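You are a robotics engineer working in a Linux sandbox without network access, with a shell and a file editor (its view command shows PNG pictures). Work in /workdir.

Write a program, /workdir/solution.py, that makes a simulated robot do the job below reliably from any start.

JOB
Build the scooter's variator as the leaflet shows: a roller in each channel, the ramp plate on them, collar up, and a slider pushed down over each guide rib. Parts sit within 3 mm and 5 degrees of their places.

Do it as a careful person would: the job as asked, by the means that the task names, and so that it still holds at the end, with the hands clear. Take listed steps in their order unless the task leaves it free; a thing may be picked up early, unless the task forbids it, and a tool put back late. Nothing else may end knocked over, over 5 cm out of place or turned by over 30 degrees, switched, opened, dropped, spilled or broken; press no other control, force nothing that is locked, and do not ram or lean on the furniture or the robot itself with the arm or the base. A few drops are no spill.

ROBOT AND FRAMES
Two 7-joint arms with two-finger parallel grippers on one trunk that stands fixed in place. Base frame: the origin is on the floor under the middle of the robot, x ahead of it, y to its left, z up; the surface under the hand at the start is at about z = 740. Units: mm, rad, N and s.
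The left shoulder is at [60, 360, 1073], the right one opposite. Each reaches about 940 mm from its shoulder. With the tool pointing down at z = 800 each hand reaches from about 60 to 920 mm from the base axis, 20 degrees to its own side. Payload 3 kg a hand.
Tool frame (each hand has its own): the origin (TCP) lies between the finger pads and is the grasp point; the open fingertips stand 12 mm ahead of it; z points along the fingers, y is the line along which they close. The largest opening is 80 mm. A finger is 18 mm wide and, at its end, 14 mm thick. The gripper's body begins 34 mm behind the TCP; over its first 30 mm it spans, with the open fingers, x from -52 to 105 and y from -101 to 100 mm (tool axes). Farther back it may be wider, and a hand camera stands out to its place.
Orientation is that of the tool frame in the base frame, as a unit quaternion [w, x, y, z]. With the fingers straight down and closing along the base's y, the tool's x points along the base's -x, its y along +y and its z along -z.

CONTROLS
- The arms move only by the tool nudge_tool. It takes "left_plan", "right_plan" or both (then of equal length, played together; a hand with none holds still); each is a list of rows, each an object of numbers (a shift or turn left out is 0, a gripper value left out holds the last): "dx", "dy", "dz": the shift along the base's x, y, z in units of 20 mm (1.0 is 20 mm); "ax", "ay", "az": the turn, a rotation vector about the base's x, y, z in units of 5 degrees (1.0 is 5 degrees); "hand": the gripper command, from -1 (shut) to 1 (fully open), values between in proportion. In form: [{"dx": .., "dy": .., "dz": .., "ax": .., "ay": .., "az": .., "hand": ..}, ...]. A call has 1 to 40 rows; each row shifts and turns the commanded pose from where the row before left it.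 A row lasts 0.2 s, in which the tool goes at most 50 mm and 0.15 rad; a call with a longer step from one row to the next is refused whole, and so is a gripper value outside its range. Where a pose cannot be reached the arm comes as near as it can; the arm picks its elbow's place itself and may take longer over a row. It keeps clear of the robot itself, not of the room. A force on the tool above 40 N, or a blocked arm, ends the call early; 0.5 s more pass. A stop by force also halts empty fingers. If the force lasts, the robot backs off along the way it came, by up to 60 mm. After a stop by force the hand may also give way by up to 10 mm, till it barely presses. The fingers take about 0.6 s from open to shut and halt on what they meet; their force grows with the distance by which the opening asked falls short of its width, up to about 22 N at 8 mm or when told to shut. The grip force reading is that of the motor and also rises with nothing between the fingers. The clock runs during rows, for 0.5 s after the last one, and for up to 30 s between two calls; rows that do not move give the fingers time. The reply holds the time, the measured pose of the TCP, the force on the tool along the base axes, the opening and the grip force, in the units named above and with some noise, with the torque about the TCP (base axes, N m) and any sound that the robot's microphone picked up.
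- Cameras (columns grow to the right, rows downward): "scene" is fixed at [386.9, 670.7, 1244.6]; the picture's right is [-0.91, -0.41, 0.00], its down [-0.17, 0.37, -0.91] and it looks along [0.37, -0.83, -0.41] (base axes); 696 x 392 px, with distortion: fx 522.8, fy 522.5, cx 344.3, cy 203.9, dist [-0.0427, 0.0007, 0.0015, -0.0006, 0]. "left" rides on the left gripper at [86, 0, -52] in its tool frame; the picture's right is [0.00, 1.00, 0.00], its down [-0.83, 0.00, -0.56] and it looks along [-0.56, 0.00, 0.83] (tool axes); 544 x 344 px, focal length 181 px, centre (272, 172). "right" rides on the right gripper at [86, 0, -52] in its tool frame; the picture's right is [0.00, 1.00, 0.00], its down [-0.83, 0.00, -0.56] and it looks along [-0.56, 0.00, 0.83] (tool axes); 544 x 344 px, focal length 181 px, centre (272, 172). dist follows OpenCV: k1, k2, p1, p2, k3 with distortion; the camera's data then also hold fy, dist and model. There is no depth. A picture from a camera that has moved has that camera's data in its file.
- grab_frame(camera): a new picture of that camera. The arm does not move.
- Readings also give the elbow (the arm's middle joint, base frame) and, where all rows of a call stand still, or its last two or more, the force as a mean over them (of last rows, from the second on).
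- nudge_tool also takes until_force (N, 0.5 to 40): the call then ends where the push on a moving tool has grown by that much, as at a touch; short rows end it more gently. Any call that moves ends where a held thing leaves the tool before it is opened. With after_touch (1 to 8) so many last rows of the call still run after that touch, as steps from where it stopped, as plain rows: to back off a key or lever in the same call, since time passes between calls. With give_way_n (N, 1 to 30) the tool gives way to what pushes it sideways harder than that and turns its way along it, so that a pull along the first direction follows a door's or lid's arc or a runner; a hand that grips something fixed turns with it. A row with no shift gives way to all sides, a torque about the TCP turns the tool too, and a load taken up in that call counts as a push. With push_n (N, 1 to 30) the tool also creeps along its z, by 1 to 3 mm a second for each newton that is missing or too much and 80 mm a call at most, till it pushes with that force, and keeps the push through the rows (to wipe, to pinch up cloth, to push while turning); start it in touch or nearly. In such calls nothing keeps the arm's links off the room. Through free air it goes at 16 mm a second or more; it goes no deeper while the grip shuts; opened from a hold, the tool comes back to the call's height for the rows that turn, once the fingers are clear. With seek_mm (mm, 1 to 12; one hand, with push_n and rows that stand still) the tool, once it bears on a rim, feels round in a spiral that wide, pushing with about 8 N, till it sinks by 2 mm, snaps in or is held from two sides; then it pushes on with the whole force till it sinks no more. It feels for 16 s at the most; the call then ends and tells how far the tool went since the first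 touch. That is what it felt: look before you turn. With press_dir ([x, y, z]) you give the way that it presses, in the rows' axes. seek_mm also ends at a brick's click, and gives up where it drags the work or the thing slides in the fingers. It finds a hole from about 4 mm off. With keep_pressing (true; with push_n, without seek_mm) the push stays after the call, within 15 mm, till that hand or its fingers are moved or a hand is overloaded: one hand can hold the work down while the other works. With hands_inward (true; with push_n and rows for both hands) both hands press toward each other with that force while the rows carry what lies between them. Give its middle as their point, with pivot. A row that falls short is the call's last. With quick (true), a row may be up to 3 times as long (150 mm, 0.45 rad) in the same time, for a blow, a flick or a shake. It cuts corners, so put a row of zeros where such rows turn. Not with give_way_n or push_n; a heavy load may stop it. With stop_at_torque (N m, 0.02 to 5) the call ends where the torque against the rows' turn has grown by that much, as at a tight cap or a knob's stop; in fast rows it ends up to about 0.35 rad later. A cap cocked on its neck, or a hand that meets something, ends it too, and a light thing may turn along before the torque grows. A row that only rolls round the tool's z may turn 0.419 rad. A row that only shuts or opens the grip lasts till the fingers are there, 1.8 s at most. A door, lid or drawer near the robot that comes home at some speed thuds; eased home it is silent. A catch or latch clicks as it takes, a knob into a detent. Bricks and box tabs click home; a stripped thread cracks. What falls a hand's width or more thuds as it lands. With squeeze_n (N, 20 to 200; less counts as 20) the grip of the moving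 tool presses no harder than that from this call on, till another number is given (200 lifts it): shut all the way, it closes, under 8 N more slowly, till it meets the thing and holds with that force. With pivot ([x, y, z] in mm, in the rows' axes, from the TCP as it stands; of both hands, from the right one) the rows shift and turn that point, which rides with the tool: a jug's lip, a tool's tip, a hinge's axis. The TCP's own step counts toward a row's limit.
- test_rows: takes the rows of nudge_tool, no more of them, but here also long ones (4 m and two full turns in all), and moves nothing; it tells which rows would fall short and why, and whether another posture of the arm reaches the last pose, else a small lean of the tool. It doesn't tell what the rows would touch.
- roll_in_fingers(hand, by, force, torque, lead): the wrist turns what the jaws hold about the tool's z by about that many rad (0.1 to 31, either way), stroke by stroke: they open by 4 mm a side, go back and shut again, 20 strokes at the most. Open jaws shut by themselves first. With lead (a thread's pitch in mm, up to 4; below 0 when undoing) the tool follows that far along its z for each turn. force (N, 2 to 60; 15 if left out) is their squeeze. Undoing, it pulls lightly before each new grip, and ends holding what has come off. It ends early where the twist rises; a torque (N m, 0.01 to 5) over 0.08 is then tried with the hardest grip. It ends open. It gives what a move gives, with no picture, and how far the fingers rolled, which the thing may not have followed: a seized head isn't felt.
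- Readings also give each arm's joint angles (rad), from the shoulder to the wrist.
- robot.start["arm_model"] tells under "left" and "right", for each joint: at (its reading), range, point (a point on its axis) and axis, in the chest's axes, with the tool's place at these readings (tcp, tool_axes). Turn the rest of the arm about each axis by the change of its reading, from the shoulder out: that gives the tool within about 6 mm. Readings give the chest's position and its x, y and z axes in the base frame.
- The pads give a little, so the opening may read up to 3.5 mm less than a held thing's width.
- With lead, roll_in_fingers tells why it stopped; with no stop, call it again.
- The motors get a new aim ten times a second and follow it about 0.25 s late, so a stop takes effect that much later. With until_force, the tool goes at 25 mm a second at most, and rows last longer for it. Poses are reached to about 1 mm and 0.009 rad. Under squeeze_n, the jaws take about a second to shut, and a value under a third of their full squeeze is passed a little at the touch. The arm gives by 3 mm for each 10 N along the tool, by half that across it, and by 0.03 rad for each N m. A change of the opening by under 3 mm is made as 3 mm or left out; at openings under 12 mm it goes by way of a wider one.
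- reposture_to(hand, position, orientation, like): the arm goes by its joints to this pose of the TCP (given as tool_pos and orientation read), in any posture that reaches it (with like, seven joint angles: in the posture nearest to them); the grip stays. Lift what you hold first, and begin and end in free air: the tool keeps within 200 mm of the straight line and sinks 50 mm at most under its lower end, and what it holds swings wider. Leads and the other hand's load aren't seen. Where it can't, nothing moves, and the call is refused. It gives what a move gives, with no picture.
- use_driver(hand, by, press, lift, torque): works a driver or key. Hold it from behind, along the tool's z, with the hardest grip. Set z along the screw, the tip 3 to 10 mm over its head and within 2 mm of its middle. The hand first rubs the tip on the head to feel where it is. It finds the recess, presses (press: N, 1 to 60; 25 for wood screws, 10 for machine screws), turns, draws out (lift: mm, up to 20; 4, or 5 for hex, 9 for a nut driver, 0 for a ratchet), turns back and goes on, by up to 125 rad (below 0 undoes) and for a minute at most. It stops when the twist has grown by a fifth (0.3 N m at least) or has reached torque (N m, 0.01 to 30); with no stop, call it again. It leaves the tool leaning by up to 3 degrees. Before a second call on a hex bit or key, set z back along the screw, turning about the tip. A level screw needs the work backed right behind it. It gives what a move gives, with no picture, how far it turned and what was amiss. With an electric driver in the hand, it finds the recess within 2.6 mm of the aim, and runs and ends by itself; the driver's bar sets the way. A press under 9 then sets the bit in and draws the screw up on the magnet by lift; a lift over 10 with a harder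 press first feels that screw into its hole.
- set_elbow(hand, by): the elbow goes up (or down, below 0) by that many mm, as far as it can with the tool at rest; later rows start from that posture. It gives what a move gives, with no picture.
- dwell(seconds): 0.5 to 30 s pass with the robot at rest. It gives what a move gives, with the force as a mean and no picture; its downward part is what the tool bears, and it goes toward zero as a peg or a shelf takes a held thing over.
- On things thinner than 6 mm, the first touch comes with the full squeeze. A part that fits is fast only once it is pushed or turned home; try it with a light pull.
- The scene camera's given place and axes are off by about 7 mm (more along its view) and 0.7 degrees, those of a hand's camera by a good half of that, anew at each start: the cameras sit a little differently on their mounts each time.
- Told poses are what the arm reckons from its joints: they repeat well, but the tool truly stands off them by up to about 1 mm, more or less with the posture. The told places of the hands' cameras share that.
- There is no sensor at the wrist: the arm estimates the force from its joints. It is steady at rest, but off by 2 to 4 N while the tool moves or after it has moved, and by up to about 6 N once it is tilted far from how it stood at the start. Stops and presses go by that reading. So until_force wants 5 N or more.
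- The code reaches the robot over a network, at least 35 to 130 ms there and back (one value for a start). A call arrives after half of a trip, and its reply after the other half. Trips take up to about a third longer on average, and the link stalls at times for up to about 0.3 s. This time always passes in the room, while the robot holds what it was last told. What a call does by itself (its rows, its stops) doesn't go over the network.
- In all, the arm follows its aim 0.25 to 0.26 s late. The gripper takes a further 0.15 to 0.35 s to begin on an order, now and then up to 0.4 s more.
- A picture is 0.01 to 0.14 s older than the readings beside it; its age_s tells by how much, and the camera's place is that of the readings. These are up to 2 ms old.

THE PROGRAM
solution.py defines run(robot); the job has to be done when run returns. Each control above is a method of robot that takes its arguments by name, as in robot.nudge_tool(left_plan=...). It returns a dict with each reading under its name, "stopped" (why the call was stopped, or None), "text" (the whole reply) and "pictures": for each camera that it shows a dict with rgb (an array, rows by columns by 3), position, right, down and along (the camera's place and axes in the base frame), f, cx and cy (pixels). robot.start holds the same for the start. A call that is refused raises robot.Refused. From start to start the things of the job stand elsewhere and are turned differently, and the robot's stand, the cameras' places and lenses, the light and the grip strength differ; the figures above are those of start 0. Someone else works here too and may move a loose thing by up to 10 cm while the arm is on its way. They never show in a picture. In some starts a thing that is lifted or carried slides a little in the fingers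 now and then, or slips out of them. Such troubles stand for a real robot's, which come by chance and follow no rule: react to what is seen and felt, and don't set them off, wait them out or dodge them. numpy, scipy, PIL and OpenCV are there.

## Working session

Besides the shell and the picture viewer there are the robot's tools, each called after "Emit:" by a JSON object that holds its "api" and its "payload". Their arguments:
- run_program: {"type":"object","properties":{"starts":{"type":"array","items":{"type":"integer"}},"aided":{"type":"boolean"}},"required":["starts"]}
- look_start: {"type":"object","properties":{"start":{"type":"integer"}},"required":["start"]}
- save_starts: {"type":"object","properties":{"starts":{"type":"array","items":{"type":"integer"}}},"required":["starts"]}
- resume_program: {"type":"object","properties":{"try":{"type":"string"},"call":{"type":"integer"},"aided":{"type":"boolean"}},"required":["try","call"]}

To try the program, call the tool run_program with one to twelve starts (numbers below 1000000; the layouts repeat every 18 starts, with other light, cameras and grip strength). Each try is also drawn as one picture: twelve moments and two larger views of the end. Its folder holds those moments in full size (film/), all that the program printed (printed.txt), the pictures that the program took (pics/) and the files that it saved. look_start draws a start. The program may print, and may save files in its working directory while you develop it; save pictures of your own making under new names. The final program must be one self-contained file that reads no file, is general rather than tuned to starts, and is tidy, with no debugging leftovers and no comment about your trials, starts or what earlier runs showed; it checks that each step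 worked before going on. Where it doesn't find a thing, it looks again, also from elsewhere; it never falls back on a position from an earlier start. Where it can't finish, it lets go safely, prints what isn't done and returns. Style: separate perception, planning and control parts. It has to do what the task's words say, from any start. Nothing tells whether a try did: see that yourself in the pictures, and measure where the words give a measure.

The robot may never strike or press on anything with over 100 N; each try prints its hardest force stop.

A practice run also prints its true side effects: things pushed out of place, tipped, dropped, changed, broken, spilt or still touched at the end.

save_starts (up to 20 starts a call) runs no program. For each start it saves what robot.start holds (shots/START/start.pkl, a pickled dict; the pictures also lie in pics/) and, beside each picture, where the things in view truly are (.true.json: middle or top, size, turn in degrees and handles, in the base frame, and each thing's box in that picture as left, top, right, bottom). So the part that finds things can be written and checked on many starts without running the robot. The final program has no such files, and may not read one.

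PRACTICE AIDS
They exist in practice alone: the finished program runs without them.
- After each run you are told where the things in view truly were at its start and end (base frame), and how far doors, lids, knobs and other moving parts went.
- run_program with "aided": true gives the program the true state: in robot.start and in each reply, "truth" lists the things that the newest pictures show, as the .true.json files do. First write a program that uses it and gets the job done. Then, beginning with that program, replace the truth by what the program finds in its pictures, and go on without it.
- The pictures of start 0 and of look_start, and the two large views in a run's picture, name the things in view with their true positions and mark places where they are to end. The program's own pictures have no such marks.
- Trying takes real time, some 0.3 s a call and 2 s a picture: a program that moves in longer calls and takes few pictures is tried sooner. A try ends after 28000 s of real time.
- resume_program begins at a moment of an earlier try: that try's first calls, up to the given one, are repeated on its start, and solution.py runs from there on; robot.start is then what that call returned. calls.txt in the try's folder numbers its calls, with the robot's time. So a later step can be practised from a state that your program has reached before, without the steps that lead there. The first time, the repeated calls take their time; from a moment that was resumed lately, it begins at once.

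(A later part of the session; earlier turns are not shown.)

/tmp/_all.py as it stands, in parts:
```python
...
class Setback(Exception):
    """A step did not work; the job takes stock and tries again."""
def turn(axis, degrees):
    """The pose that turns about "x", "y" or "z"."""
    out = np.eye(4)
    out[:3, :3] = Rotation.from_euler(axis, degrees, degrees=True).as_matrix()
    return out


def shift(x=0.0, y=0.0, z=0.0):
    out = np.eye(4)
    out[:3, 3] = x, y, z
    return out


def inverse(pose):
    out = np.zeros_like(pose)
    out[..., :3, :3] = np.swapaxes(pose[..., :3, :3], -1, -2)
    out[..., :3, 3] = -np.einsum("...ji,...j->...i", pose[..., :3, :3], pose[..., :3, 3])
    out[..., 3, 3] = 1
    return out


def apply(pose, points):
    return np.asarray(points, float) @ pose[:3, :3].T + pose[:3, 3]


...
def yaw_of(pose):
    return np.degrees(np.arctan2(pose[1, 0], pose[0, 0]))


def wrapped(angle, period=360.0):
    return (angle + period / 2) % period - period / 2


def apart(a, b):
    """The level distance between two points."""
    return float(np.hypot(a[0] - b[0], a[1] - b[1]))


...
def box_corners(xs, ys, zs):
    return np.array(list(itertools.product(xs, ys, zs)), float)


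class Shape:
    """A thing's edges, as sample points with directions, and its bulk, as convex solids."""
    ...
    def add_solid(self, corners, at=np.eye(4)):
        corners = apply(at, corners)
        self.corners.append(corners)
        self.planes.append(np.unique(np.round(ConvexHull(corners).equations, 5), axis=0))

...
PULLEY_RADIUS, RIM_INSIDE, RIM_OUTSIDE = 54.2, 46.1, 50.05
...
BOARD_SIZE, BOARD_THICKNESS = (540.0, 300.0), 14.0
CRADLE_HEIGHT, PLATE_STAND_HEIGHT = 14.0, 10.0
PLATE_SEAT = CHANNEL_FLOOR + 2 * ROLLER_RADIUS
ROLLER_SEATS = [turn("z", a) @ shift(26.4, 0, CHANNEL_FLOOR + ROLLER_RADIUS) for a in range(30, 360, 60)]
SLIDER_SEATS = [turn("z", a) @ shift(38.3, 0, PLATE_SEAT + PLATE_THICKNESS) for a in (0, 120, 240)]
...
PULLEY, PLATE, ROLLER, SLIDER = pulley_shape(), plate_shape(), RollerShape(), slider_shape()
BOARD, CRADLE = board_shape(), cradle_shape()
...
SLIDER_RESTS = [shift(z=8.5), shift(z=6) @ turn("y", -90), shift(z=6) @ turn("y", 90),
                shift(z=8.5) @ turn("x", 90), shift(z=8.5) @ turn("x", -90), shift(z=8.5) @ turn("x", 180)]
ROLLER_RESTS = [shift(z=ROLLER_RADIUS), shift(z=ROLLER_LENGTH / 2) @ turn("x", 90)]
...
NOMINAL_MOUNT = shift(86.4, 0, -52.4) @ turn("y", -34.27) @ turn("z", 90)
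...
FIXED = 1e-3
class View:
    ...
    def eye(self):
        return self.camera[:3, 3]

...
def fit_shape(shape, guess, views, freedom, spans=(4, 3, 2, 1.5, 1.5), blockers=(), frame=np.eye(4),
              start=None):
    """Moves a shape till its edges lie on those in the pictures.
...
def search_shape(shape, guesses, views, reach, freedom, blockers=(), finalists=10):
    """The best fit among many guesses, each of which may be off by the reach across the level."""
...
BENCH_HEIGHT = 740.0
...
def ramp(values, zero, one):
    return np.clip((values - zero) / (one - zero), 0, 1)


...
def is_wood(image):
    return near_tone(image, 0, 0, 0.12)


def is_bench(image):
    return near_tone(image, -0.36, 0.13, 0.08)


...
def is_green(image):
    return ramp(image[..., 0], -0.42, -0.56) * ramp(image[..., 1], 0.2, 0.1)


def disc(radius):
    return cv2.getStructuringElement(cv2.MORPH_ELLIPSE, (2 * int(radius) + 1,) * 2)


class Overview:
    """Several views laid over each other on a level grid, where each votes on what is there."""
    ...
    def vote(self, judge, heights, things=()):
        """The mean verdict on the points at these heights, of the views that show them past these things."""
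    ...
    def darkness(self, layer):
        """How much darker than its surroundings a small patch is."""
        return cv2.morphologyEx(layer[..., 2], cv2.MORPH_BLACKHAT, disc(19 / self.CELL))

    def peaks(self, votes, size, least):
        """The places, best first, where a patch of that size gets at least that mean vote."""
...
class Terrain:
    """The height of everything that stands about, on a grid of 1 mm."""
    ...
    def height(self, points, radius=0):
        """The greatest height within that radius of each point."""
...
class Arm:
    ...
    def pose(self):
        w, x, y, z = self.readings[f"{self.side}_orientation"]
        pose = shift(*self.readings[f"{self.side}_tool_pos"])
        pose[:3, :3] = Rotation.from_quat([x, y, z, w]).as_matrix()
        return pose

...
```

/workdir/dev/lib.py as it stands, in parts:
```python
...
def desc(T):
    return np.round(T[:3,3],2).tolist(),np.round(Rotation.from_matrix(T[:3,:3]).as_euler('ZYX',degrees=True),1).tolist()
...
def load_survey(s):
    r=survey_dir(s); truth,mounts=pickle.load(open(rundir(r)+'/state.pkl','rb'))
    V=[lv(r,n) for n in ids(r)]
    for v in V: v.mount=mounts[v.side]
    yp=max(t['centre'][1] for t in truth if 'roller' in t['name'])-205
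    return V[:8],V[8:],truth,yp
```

View /workdir/pics/a.png

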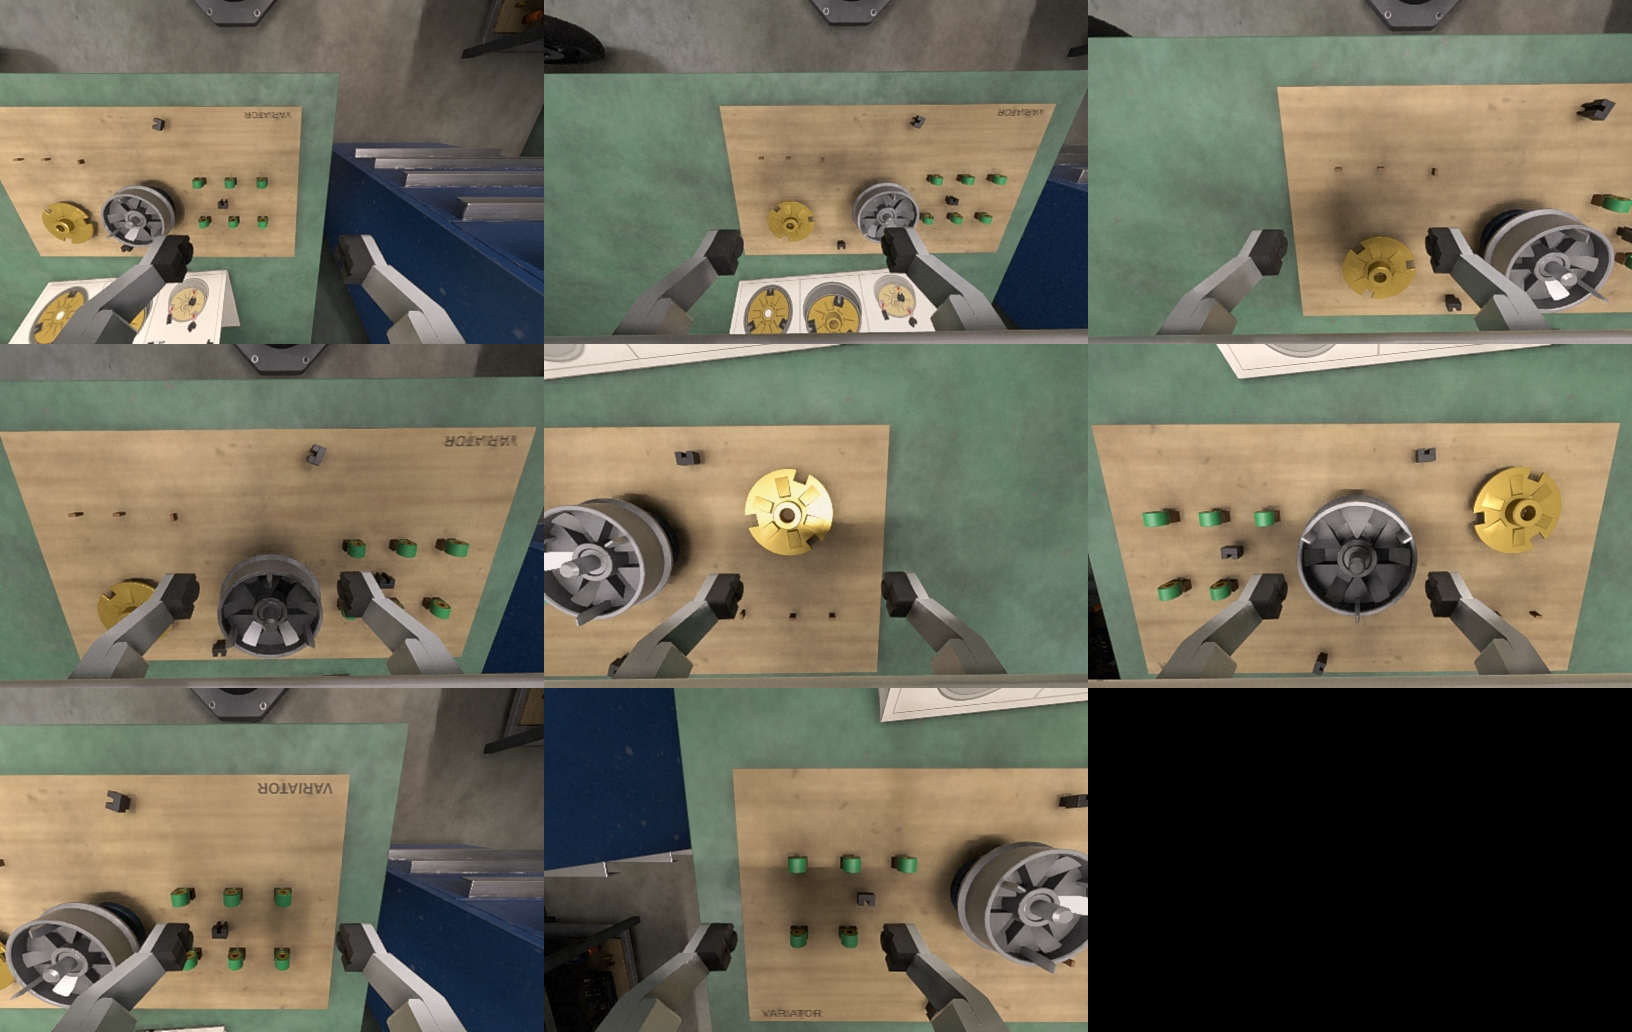

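```bash
cd /workdir; cat dev/mont.py; cat > src/40_scene.py <<'EOF'


# --------------------------------------------------------------------------------------
# Perception: the work place and the parts in it
# --------------------------------------------------------------------------------------

SHAPES = {"roller": ROLLER, "plate": PLATE, "slider": SLIDER}
SEATS = {"roller": ROLLER_SEATS, "plate": [shift(z=PLATE_SEAT)], "slider": SLIDER_SEATS}
RESTS = {"roller": ROLLER_RESTS + [shift(z=CRADLE_HEIGHT)], "slider": SLIDER_RESTS,
         "plate": [shift(z=PLATE_STAND_HEIGHT), np.eye(4)]}
YAWS = {"roller": range(0, 180, 15), "plate": range(0, 120, 8), "slider": range(0, 360, 10)}
LEAST_SUPPORT = 0.3
LEAFLET_WIDTH, LEAFLET_DEPTH, LEAFLET_HEIGHT = 420.0, 180.0, 270.0


def block(corners, at=np.eye(4)):
    """A thing of which only the bulk matters."""
    shape = Shape(10.0)
    shape.add_solid(corners)
    return shape, at


def find_board(views):
    """The board's pose; its y points away from the robot."""
    level = BENCH_HEIGHT + BOARD_THICKNESS
    overview = Overview(views, None, (780, 0), (330, 560))
    wood = cv2.morphologyEx(np.uint8(overview.vote(is_wood, level) > 0.5), cv2.MORPH_OPEN, disc(4))
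    for patch in overview.patches(wood)[:3]:
        centre, size, angle = cv2.minAreaRect(np.float32(patch))
        if np.abs(np.sort(size) - sorted(BOARD_SIZE)).max() < 40:
            yaw = wrapped(angle + 90 * (size[0] > size[1]), 180) - 90
            fit = fit_shape(BOARD, shift(*centre, level) @ turn("z", yaw), views,
                            (6, 6, 3, FIXED, FIXED, 2), (7, 5, 3, 2, 2))
            if fit.support > LEAST_SUPPORT:
                return fit.pose
    raise Setback("the board is not in sight")


def find_bench(overview, board):
    """The bench, and walls that keep the hand from whatever stands beside it."""
    top = overview.vote(lambda layer: is_bench(layer) + is_wood(layer), board[2, 3] - BOARD_THICKNESS) > 0.5
    places = overview.patches(cv2.morphologyEx(np.uint8(top), cv2.MORPH_OPEN, disc(8)))[0]
    x, y, _ = apply(inverse(board), np.c_[places, np.zeros(len(places))]).T
    front, left, right = y.min() - 4, x.min() - 4, x.max() + 4
    return [block(box_corners((left, right), (front, 800), (-60, -BOARD_THICKNESS)), board),
            *(block(box_corners(xs, (front + 150, 800), (-60, 300)), board)
              for xs in ((left - 400, left - 100), (right + 100, right + 400)))]


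def find_leaflet(overview, board):
    """The leaflet's stand, as a ramp that rises from its lower edge."""
    level = board[2, 3] - BOARD_THICKNESS
    behind = (overview.places - board[:2, 3]) @ board[:2, 1] > BOARD_SIZE[1] / 2
    white = (overview.vote(is_white, level, [(BOARD, board)]) > 0.6) & behind
    patches = [patch for patch in overview.patches(cv2.morphologyEx(np.uint8(white), cv2.MORPH_OPEN, disc(2)))
               if len(patch) > 300]
    if not patches:
        return []
    hull = cv2.approxPolyDP(cv2.convexHull(np.float32(np.vstack(patches))), 3, True)[:, 0]
    start, end = max(zip(hull, np.roll(hull, -1, 0)), key=lambda edge: edge[0][1] - edge[1][1])
    length = apart(start, end)
    half = max(length, 2 * LEAFLET_WIDTH - length) / 2 + 10
    at = shift(*(start + end) / 2, level) @ turn("z", np.degrees(np.arctan2(*(end - start)[::-1])))
    return [block(np.vstack([box_corners((-half, half), (-4, 300), [0]),
                             box_corners((-half, half), (LEAFLET_DEPTH - 4, 300), [LEAFLET_HEIGHT])]), at)]


def find_pulley(overview, board):
    for place, _ in overview.peaks(overview.vote(is_grey, board[2, 3] + 45), 2 * RIM_OUTSIDE, 0.5):
        if on_board(board, place, 0):
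            guesses = [shift(*place, board[2, 3]) @ turn("z", yaw) for yaw in range(0, 120, 8)]
            fit = search_shape(PULLEY, guesses, overview.views, 8, (3, 3, 2, FIXED, FIXED, 5), finalists=5)[0]
            if fit.support > LEAST_SUPPORT:
                return fit.pose
    raise Setback("the pulley is not in sight")


def on_board(board, places, margin):
    """Whether these places lie on the board, widened by the margin."""
    local = (np.asarray(places)[..., :2] - board[:2, 3]) @ board[:2, :2]
    return np.all(np.abs(local) < np.array(BOARD_SIZE) / 2 + margin, -1)


def locate(kind, place, views, board, blockers, reach=5.0):
    """The best fit of a part that rests, in any of its ways, on the board or the bench near that place."""
    floors = [board[2, 3]] * bool(on_board(board, place, 8))
    floors += [board[2, 3] - BOARD_THICKNESS] * (not on_board(board, place, -2))
    guesses = [shift(*place[:2], floor) @ turn("z", yaw) @ rest
               for floor in floors for rest in RESTS[kind] for yaw in YAWS[kind]]
    return search_shape(SHAPES[kind], guesses, views, reach, (2, 2, 0.5, FIXED, FIXED, 6), blockers,
                        finalists=16 if kind == "slider" else 6)[0]
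EOF
cat > dev/t8.py <<'EOF'
from lib import *
import time
for s in map(int,sys.argv[1:]) if sys.argv[1:] else range(18):
    V,C,truth,yp=load_survey(s); t=time.time()
    m=[v.mount for v in V[:2]]
    for v in V[:2]: v.mount=NOMINAL_MOUNT
    B0=find_board(V[:2])
    for v,x in zip(V,m): v.mount=x
    B=find_board(V)
    o=Overview(V,B,B[:2,3],(300,450))
    be=find_bench(o,B); le=find_leaflet(o,B); P=find_pulley(o,B)
    c=apply(B,be[0][0].corners[0])
    L=[x for x in truth if 'leaflet' in x['name']][0]
    LT=shift(*L['centre'][:2],740)@turn('z',L['yaw'])
    print(s,desc(shift(-744,-yp,-754)@B0),desc(shift(-744,-yp,-754)@B),'bench',c.min(0).round()[:2]-[0,yp],c.max(0).round()[1]-yp,'pulley',desc(shift(-769,-yp,-754)@P))
    print('    leaf',[(desc(inverse(LT)@a),sh.corners[0][:,0].max().round()) for sh,a in le],'%.1fs'%(time.time()-t))
EOF
cd dev; python t8.py
```

```text
import sys,pickle,cv2,numpy as np
def load(run,n): return pickle.load(open(f'{run}/snap_{n}.pkl','rb'))
def mont(ims,cols,out='pics/a.png'):
    h=max(i.shape[0] for i in ims); w=max(i.shape[1] for i in ims)
    ims=[cv2.copyMakeBorder(i,0,h-i.shape[0],0,w-i.shape[1],0) for i in ims]
    while len(ims)%cols: ims.append(np.zeros_like(ims[0]))
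    cv2.imwrite(out,np.vstack([np.hstack(ims[r:r+cols]) for r in range(0,len(ims),cols)]))
def crop(p,box,s,gamma=1.0,label=None):
    im=p['rgb'][:,:,::-1]
    if box is not None: im=im[box[1]:box[3],box[0]:box[2]]
    im=(255*(im/255.)**gamma).astype(np.uint8)
    im=cv2.resize(im,None,fx=s,fy=s,interpolation=cv2.INTER_CUBIC)
    if label: cv2.putText(im,label,(5,20),0,0.7,(0,255,255),2)
    return im
if __name__=='__main__':
    run=sys.argv[1]; s=float(sys.argv[2]); cols=int(sys.argv[3])
    mont([crop(load(run,n),None,s,0.8,n) for n in sys.argv[4:]],cols)
0 ([2.57, -3.76, -3.5], [-90.1, -0.0, 0.0]) ([0.43, -0.15, -0.75], [-90.1, -0.0, 0.0]) bench [ 538. -456.] 341.0 pulley ([0.04, -0.12, 0.63], [60.0, 0.0, 0.0])
    leaf [(([0.34, -89.69, -0.75], [0.6, 0.0, 0.0]), np.float64(224.0))] 3.2s
1 ([3.74, 0.28, -4.3], [-90.1, -0.0, 0.0]) ([-0.07, -0.77, -0.63], [-90.1, -0.0, -0.0]) bench [ 537. -456.] 337.0 pulley ([-0.37, -0.57, 0.78], [59.9, 0.0, 0.0])
    leaf [(([3.1, -91.5, -0.63], [-0.0, 0.0, 0.0]), np.float64(223.0))] 3.2s
2 ([3.83, 0.09, 7.36], [-90.0, -0.0, 0.0]) ([-0.24, -0.64, -1.26], [-90.1, -0.0, -0.0]) bench [ 538. -456.] 339.0 pulley ([0.09, -0.96, -0.25], [59.8, 0.0, 0.0])
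    leaf [(([0.58, -90.77, -1.26], [-0.4, 0.0, 0.0]), np.float64(222.0))] 3.1s
3 ([8.01, 3.35, 2.69], [-89.6, 0.0, 0.0]) ([-0.28, -0.45, -1.28], [-90.1, -0.0, -0.0]) bench [ 539. -456.] 340.0 pulley ([-0.14, -0.65, 0.14], [59.9, 0.0, 0.0])
    leaf [(([3.62, -93.17, -1.28], [0.3, 0.0, 0.0]), np.float64(223.0))] 3.2s
4 ([1.84, 0.16, 0.38], [-90.0, 0.0, 0.0]) ([-0.31, -0.6, -0.65], [-90.1, -0.0, -0.0]) bench [ 539. -456.] 338.0 pulley ([-0.25, -0.82, 0.75], [59.9, 0.0, 0.0])
    leaf [(([-2.67, -92.33, -0.65], [0.2, 0.0, 0.0]), np.float64(228.0))] 3.2s
5 ([0.54, 6.92, 1.82], [-90.3, -0.0, 0.0]) ([0.59, 0.77, -0.93], [-90.1, 0.0, 0.0]) bench [ 538. -454.] 343.0 pulley ([0.53, 0.48, 0.08], [60.0, -0.0, 0.0])
    leaf [(([29.05, -91.27, -0.93], [-0.5, 0.0, 0.0]), np.float64(248.0))] 3.2s
6 ([-4.09, -0.21, 5.85], [-90.0, -0.0, 0.0]) ([0.79, -1.43, -0.36], [-90.3, 0.0, -0.0]) bench [ 535. -461.] 338.0 pulley ([0.68, -1.09, 0.79], [59.6, 0.0, 0.0])
    leaf [(([84.94, -92.96, -0.36], [1.0, 0.0, 0.0]), np.float64(302.0))] 3.2s
7 ([2.23, -3.22, -4.98], [-90.2, -0.0, 0.0]) ([0.39, -1.64, 0.28], [-90.1, 0.0, 0.0]) bench [ 538. -457.] 336.0 pulley ([0.24, -1.21, 0.64], [59.4, 0.0, -0.0])
    leaf [(([5.46, -91.18, 0.28], [0.8, 0.0, 0.0]), np.float64(229.0))] 3.3s
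8 ([-1.11, 0.05, -2.99], [-89.9, -0.0, -0.0]) ([-0.66, 0.07, -1.79], [-90.0, -0.0, 0.0]) bench [ 537. -454.] 345.0 pulley ([-0.85, 0.3, -0.36], [59.8, 0.0, 0.0])
    leaf [(([-2.9, -90.63, -1.79], [-0.2, 0.0, 0.0]), np.float64(224.0))] 3.2s
9 ([0.28, 0.77, -0.66], [-90.0, 0.0, 0.0]) ([-0.69, -0.38, -0.76], [-90.0, 0.0, -0.0]) bench [ 538. -455.] 340.0 pulley ([-0.33, -0.51, 0.02], [60.1, -0.0, 0.0])
    leaf [(([0.2, -92.18, -0.76], [0.3, 0.0, 0.0]), np.float64(222.0))] 3.1s
10 ([-1.33, 9.37, 3.26], [-90.1, 0.0, -0.0]) ([0.43, 0.21, -0.19], [-90.1, 0.0, 0.0]) bench [ 533. -455.] 344.0 pulley ([0.22, 0.05, 0.95], [60.0, -0.0, 0.0])
    leaf [(([-70.24, -91.7, -0.19], [-0.5, 0.0, 0.0]), np.float64(295.0))] 3.1s
11 ([1.44, -1.22, 4.63], [-90.1, -0.0, 0.0]) ([-0.39, -0.13, -1.4], [-90.1, -0.0, 0.0]) bench [ 537. -456.] 338.0 pulley ([-0.32, -0.19, 0.42], [59.8, 0.0, 0.0])
    leaf [(([0.9, -92.19, -1.4], [0.1, 0.0, 0.0]), np.float64(223.0))] 3.2s
12 ([-0.86, -2.3, 0.15], [-90.1, 0.0, -0.0]) ([-0.06, -0.41, -0.61], [-90.0, -0.0, -0.0]) bench [ 539. -455.] 338.0 pulley ([0.08, -0.38, 0.6], [60.0, 0.0, 0.0])
    leaf [(([-1.15, -90.19, -0.61], [-0.4, 0.0, 0.0]), np.float64(221.0))] 3.2s
13 ([-1.91, -1.25, -1.15], [-90.0, -0.0, -0.0]) ([-0.43, -0.41, -0.87], [-90.0, -0.0, -0.0]) bench [ 539. -455.] 334.0 pulley ([-0.22, -0.59, 0.48], [59.9, 0.0, 0.0])
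    leaf [(([2.49, -90.21, -0.87], [-0.0, 0.0, 0.0]), np.float64(221.0))] 3.2s
14 ([-8.1, 2.94, 2.27], [-89.9, 0.0, 0.0]) ([0.17, -0.06, -0.44], [-90.0, -0.0, -0.0]) bench [ 541. -454.] 341.0 pulley ([0.03, 0.16, 1.01], [60.0, -0.0, 0.0])
    leaf [(([-1.03, -90.83, -0.44], [0.6, 0.0, 0.0]), np.float64(221.0))] 3.2s
15 ([-5.25, -0.06, 4.25], [-90.2, 0.0, -0.0]) ([-0.26, 0.06, -0.9], [-90.0, 0.0, 0.0]) bench [ 540. -454.] 346.0 pulley ([-0.19, -0.01, 0.31], [59.9, -0.0, 0.0])
    leaf [(([-1.61, -91.63, -0.9], [0.6, 0.0, 0.0]), np.float64(222.0))] 3.3s
16 ([3.13, 6.06, -0.21], [-90.0, 0.0, 0.0]) ([0.59, 0.16, -0.01], [-90.1, -0.0, 0.0]) bench [ 538. -456.] 338.0 pulley ([0.43, 0.16, 1.29], [59.8, -0.0, -0.0])
    leaf [(([-2.48, -91.57, -0.01], [0.3, 0.0, 0.0]), np.float64(228.0))] 3.3s
17 ([-0.86, -2.18, 2.46], [-90.1, -0.0, 0.0]) ([0.31, -0.43, 0.03], [-90.2, -0.0, -0.0]) bench [ 538. -458.] 337.0 pulley ([0.09, 0.09, 1.09], [59.2, 0.0, -0.0])
    leaf [(([1.76, -90.81, 0.03], [-0.8, 0.0, 0.0]), np.float64(221.0))] 3.1s
```

```bash
cd /workdir; cat > dev/t9.py <<'EOF'
from lib import *
import time
for s in map(int,sys.argv[1:]) if sys.argv[1:] else range(18):
    V,C,truth,yp=load_survey(s); t=time.time()
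    B=shift(744,yp,754)@turn('z',-90)
    o=Overview(V,B,B[:2,3],(300,450))
    P=shift(769,yp,754)@turn('z',180); th=[(PULLEY,P),(BOARD,B)]
    floor=np.where(on_board(B,o.places,0),754,740)
    out=[]
    pk=o.peaks(o.vote(is_gold,767),80,.3); f=locate('plate',pk[0][0],V,B,th,8); th.append((PLATE,f.pose))
    print(s,'plate',[round(p[1],2) for p in pk],desc(shift(-804,165-yp,-764)@f.pose),round(f.support,2))
    pk=o.peaks(o.vote(is_green,floor+12,th),12,.15); R=[]
    for p,m in pk:
        f=locate('roller',p,V,B,th); R.append(f.pose); out.append('%.2f %s %.0f %.2f'%(m,np.round(f.pose[:3,3]-[0,yp,0],1),yaw_of(f.pose),f.support))
    print('   rollers',*out,sep='\n      ')
    print('%.1fs'%(time.time()-t))
EOF
cd dev; python t9.py 0 3 6 8 11 17
```

```text
0 plate [0.88, 0.66, 0.58] ([247.46, -67.84, -13.91], [55.8, 0.0, -0.0]) 0.4
   rollers
      0.28 [ 938.3 -373.   754. ] 90 0.00
      0.28 [ 994.1 -316.7  749. ] 134 0.15
      0.24 [ 924.  -391.2  754. ] 165 0.00
      0.17 [1044.2  236.   749. ] 15 0.00
      0.16 [1020.6  272.   749. ] 105 0.01
      0.16 [ 907.3 -376.   754. ] 45 0.00
      0.16 [1007.2 -326.3  749. ] 147 0.17
8.5s
3 plate [0.92, 0.71, 0.7] ([235.76, 108.75, -14.27], [36.4, 0.0, -0.0]) 0.38
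   rollers
      0.33 [ 935.5 -382.8  754. ] 90 0.00
      0.32 [ 992.4 -304.   749. ] 165 0.15
      0.31 [ 923.  -382.1  754. ] 90 0.00
      0.27 [1003.2 -316.9  754. ] 135 0.14
      0.25 [ 949.  -366.3  749. ] 135 0.00
      0.22 [ 670.3 -435.   749. ] 75 0.00
      0.22 [1022.5  266.5  754. ] 60 0.00
      0.21 [ 973. -329.  754.] 150 0.00
      0.21 [1014.  -295.1  748.9] 131 0.38
      0.21 [ 936.5 -391.8  754. ] 105 0.00
      0.20 [1034.4 -306.8  749. ] 134 0.33
      0.19 [ 927.5 -354.7  749. ] 135 0.00
      0.19 [ 946.2 -351.3  754. ] 105 0.00
      0.18 [ 907.  -351.5  754. ] 135 0.00
      0.17 [ 671.  -446.6  749. ] 120 0.00
      0.17 [ 906.5 -382.9  754. ] 150 0.00
      0.16 [ 959.5 -337.8  754. ] 105 0.00
      0.15 [1037.5  242.   747. ] 135 0.00
      0.15 [ 965.  -423.3  754. ] 135 0.00
19.7s
6 plate [0.71, 0.37] ([0.03, -1.48, -0.23], [99.8, 0.0, 0.0]) 0.6
   rollers
      0.35 [1026.8 -295.7  747. ] 135 0.00
      0.29 [1032.3 -314.7  747. ] 60 0.00
      0.29 [1012.3 -287.   747. ] 60 0.00
      0.26 [ 983.5 -322.   749. ] 90 0.00
      0.26 [ 933.7 -382.8  754. ] 105 0.00
      0.26 [1010.8 -307.   747. ] 120 0.00
      0.24 [ 991.8 -299.5  747. ] 15 0.00
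      0.24 [1030.  -263.5  747. ] 75 0.00
      0.24 [1009.   276.5  754. ] 30 0.00
      0.24 [1004.  -289.7  747. ] 105 0.00
      0.22 [ 914.5 -380.5  754. ] 75 0.00
      0.22 [1025.  -260.2  747. ] 15 0.00
      0.20 [1046. -293.  747.] 150 0.00
      0.19 [1047.5 -351.5  747. ] 165 0.00
      0.19 [1019.5 -236.6  749. ] 150 0.00
      0.19 [ 970.  -323.5  747. ] 15 0.00
      0.19 [1044.3 -258.5  747. ] 30 0.00
      0.18 [1001.3 -266.5  747. ] 60 0.00
      0.18 [1005.2  315.2  749. ] 26 0.21
      0.16 [1010.  -324.5  747. ] 15 0.00
21.2s
8 plate [0.77, 0.76, 0.7] ([239.38, 58.35, -14.02], [59.6, -0.0, 0.0]) 0.29
   rollers
      0.38 [1012.  -266.5  747. ] 90 0.00
      0.37 [1035.5 -289.   747. ] 90 0.00
      0.33 [1000.2 -289.   747. ] 135 0.00
      0.32 [ 989.5 -315.5  754. ] 105 0.00
      0.31 [1009. -293.  747.] 90 0.00
      0.31 [1046.5 -255.4  749. ] 136 0.20
      0.29 [1037. -308.  747.] 90 0.00
      0.29 [1007.  -262.2  747. ] 90 0.00
      0.28 [1013.7  271.1  749. ] 150 0.00
      0.27 [ 937. -373.  749.] 0 0.00
      0.27 [1028.5 -238.2  753.9] 145 0.17
      0.24 [ 924.7 -386.4  747. ] 0 0.00
      0.23 [ 974.5 -309.5  754. ] 105 0.00
      0.23 [1004.1  321.1  754. ] 6 0.48
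      0.21 [1012.  -309.5  747. ] 30 0.00
      0.21 [ 990.8 -279.8  747. ] 15 0.00
      0.21 [1047.5 -339.5  754. ] 105 0.00
      0.19 [ 986.  -261.5  747. ] 90 0.00
      0.18 [ 954.5 -367.   749. ] 150 0.00
      0.17 [ 959.2 -171.5  754.1] 159 0.18
20.5s
11 plate [0.87, 0.69, 0.68] ([244.3, 56.9, -14.03], [73.6, -0.0, -0.0]) 0.44
   rollers
      0.29 [1017.6 -288.8  747. ] 135 0.01
      0.27 [1016.6  270.4  749. ] 165 0.03
      0.26 [ 987.9 -317.1  754. ] 105 0.01
      0.25 [1029.5 -305.   747. ] 45 0.00
      0.23 [1001.5 -308.   747. ] 120 0.00
      0.22 [1029.5 -268.4  747. ] 15 0.01
      0.21 [ 930.3 -381.5  754. ] 105 0.00
      0.20 [ 997.6 -283.   747. ] 45 0.00
      0.18 [1006.  -263.5  747. ] 45 0.00
      0.18 [1028.5 -311.   747. ] 105 0.00
      0.17 [1003.7  270.5  749. ] 1 0.12
      0.16 [ 918.3 -392.7  754. ] 135 0.00
      0.16 [1027.2 -288.3  747. ] 165 0.00
      0.16 [1035.5 -248.6  754. ] 150 0.01
      0.16 [1046. -265.  749.] 150 0.00
      0.15 [ 981.7 -324.6  747. ] 30 0.01
      0.15 [1025.  -233.6  754. ] 150 0.00
17.6s
17 plate [0.94, 0.72, 0.64] ([233.0, 100.82, -14.19], [26.7, 0.0, 0.0]) 0.35
   rollers
      0.22 [ 931.8 -383.7  754. ] 105 0.00
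      0.18 [1013.7  267.8  749. ] 14 0.05
      0.16 [ 920.2 -392.   754. ] 90 0.00
      0.15 [1016.3  314.   754.1] 29 0.15
5.3s
```

```bash
cd /workdir; cat > dev/t9.py <<'EOF'
from lib import *
import time
for s in map(int,sys.argv[1:]) if sys.argv[1:] else range(18):
    V,C,truth,yp=load_survey(s); t=time.time()
    B=shift(744,yp,754)@turn('z',-90)
    o=Overview(V,B,B[:2,3],(300,450))
    P=shift(769,yp,754)@turn('z',180); th=[(PULLEY,P)]
    ground=Terrain(find_bench(o,B)+find_leaflet(o,B)+[(BOARD,B)]).height(o.places)
    def votes(j,h):
        return np.maximum(o.vote(j,754+h,th)*on_board(B,o.places,6),o.vote(j,740+h,th+[(BOARD,B)])*(np.abs(ground-740)<1))
    out=[]
    pk=o.peaks(votes(is_gold,13),80,.3); f=locate('plate',pk[0][0],V,B,th,8); th.append((PLATE,f.pose))
    print(s,'plate',[round(p[1],2) for p in pk],desc(shift(-804,165-yp,-764)@f.pose),round(f.support,2))
    pk=o.peaks(votes(is_green,12),12,.15); R=[]
    for p,m in pk:
        f=locate('roller',p,V,B,th); R.append(f.pose); out.append('%.2f %s %.0f %.2f'%(m,np.round(f.pose[:3,3]-[0,yp,0],1),wrapped(yaw_of(f.pose)-90,180),f.support))
    print('   rollers',*out,sep=' | ')
    th+=[(sh,r) for r in R[:6] for sh in (ROLLER,CRADLE)]
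    S=[np.array(x['centre']) for x in truth if 'slider' in x['name']][:3]
    pk=o.peaks(votes(lambda l:ramp(o.darkness(l),.25,.6)*(1-is_green(l))*ramp(l[...,1],-.05,.12),9),14,.08)
    for p,m in pk:
        d=[apart(p,x) for x in S]
        f=locate('slider',p,V,B,th+[(BOARD,B)])
        print('     %.2f'%m,np.round(p-[0,yp]),'TRUE %.0f'%min(d) if min(d)<12 else '      ','sup %.2f merit %.0f'%(f.support,f.merit),np.round(f.pose[:3,3]-S[np.argmin(d)],1) if min(d)<12 else '')
    print('%.1fs'%(time.time()-t))
EOF
cd dev; (python t9.py 0 1 2 3 4 5 6 7 8 > /tmp/a.txt & python t9.py 9 10 11 12 13 14 15 16 17 > /tmp/b.txt; wait); cat /tmp/a.txt /tmp/b.txt | cut -c1-260
```

```text
Still running in the background as job /tmp/bash_jobs.1000/d66c4027eed2 (pid 2609).
```

```bash
cat /tmp/a.txt /tmp/b.txt | cut -c1-260; top -bn1 | head -12
```

```text
top - 03:59:20 up  1:10,  0 users,  load average: 2.11, 1.89, 1.12
Tasks: 85 total, 3 running, 82 sleep, 0 d-sleep, 0 stopped, 0 zombie
%Cpu(s):100.0 us,  0.0 sy,  0.0 ni,  0.0 id,  0.0 wa,  0.0 hi,  0.0 si,  0.0 st 
MiB Mem :   3984.7 total,   3097.6 free,    705.2 used,    403.8 buff/cache     
MiB Swap:      0.0 total,      0.0 free,      0.0 used.   3279.6 avail Mem 

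  PID USER      PR  NI    VIRT    RES    SHR S  %CPU  %MEM     TIME+ COMMAND
 2614 agent     20   0  672820 219356  52024 R  99.3   5.4   9:49.55 python3.13
 2613 agent     20   0  672004 218620  51996 R  94.3   5.4   9:49.48 python3.13
 2622 root      20   0       0      0      0 I   5.0   0.0   0:00.04 kworker/0+
    1 root      10 -10   65520  13556  10076 S   0.0   0.3   0:12.64 process_a+
    2 root      20   0       0      0      0 S   0.0   0.0   0:00.00 kthreadd
```

```bash
kill -- -$(cat /tmp/bash_jobs.1000/d66c4027eed2/pid); cd /workdir/dev; export OMP_NUM_THREADS=1 OPENBLAS_NUM_THREADS=1; timeout 200 python -u t9.py 0 7 | cut -c1-300
```

```text
0 plate [0.66] ([-0.1, 0.07, -0.05], [100.0, 0.0, -0.0]) 0.77
   rollers | 0.93 [719.2  95.  767.8] 0 0.70 | 0.83 [798.9  95.1 768.2] -0 0.68 | 0.75 [799.1 205.2 768.1] -1 0.67 | 0.74 [799.  150.2 768.1] -1 0.67 | 0.74 [718.8 150.1 767.8] 1 0.64 | 0.73 [719.  205.1 768. ] 0 0.63 | 0.28 [ 938.3 -373.   754. ] 0 0.00 | 0.28 [ 994.1 -316.7  749. ] 44 0.15 | 0.24 
     0.78 [861. -66.] TRUE 1 sup 0.65 merit 234 [ 0.1 -0.2  0.4]
     0.62 [740. -33.]        sup 0.16 merit -50 
     0.62 [738.  32.]        sup 0.29 merit -8 
     0.58 [765. 135.] TRUE 3 sup 0.63 merit 221 [-0.  -0.   0.4]
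     0.58 [620.  45.] TRUE 1 sup 0.69 merit 299 [ 0.7 -0.1  0.2]
     0.55 [688. 332.]        sup 0.24 merit -45 
     0.54 [706. 330.]        sup 0.21 merit -56 
     0.54 [753.  42.]        sup 0.12 merit -73 
     0.53 [819. 330.]        sup 0.16 merit -93 
     0.53 [728. -20.]        sup 0.18 merit -26 
     0.51 [ 543. -423.]        sup 0.21 merit -58 
     0.42 [726.  18.]        sup 0.14 merit -37 
     0.40 [908. 332.]        sup 0.11 merit -120 
     0.36 [ 544. -158.]        sup 0.19 merit -94 
     0.36 [ 544. -441.]        sup 0.25 merit -35 
     0.35 [756. -40.]        sup 0.18 merit -39 
     0.33 [771.  45.]        sup 0.17 merit -40 
     0.33 [962. 327.]        sup 0.10 merit -73 
     0.33 [ 544. -140.]        sup 0.19 merit -98 
     0.31 [ 544. -122.]        sup 0.17 merit -102 
180.1s
7 plate [0.72] ([0.1, -1.63, 0.29], [99.8, 0.0, 0.0]) 0.61
   rollers | 0.91 [719.3  93.8 768.1] 6 0.55 | 0.87 [798.4  94.3 760.7] -45 0.33 | 0.82 [799.  148.8 767.7] 7 0.57 | 0.79 [799.6 204.  768. ] 3 0.56 | 0.76 [719.6 149.2 767.6] 3 0.56 | 0.76 [720.  204.3 767.7] 1 0.55 | 0.24 [1002.  -305.1  749. ] 44 0.15 | 0.19 [ 933. -378.  754.] 15 0.00 | 0.18 [10
```

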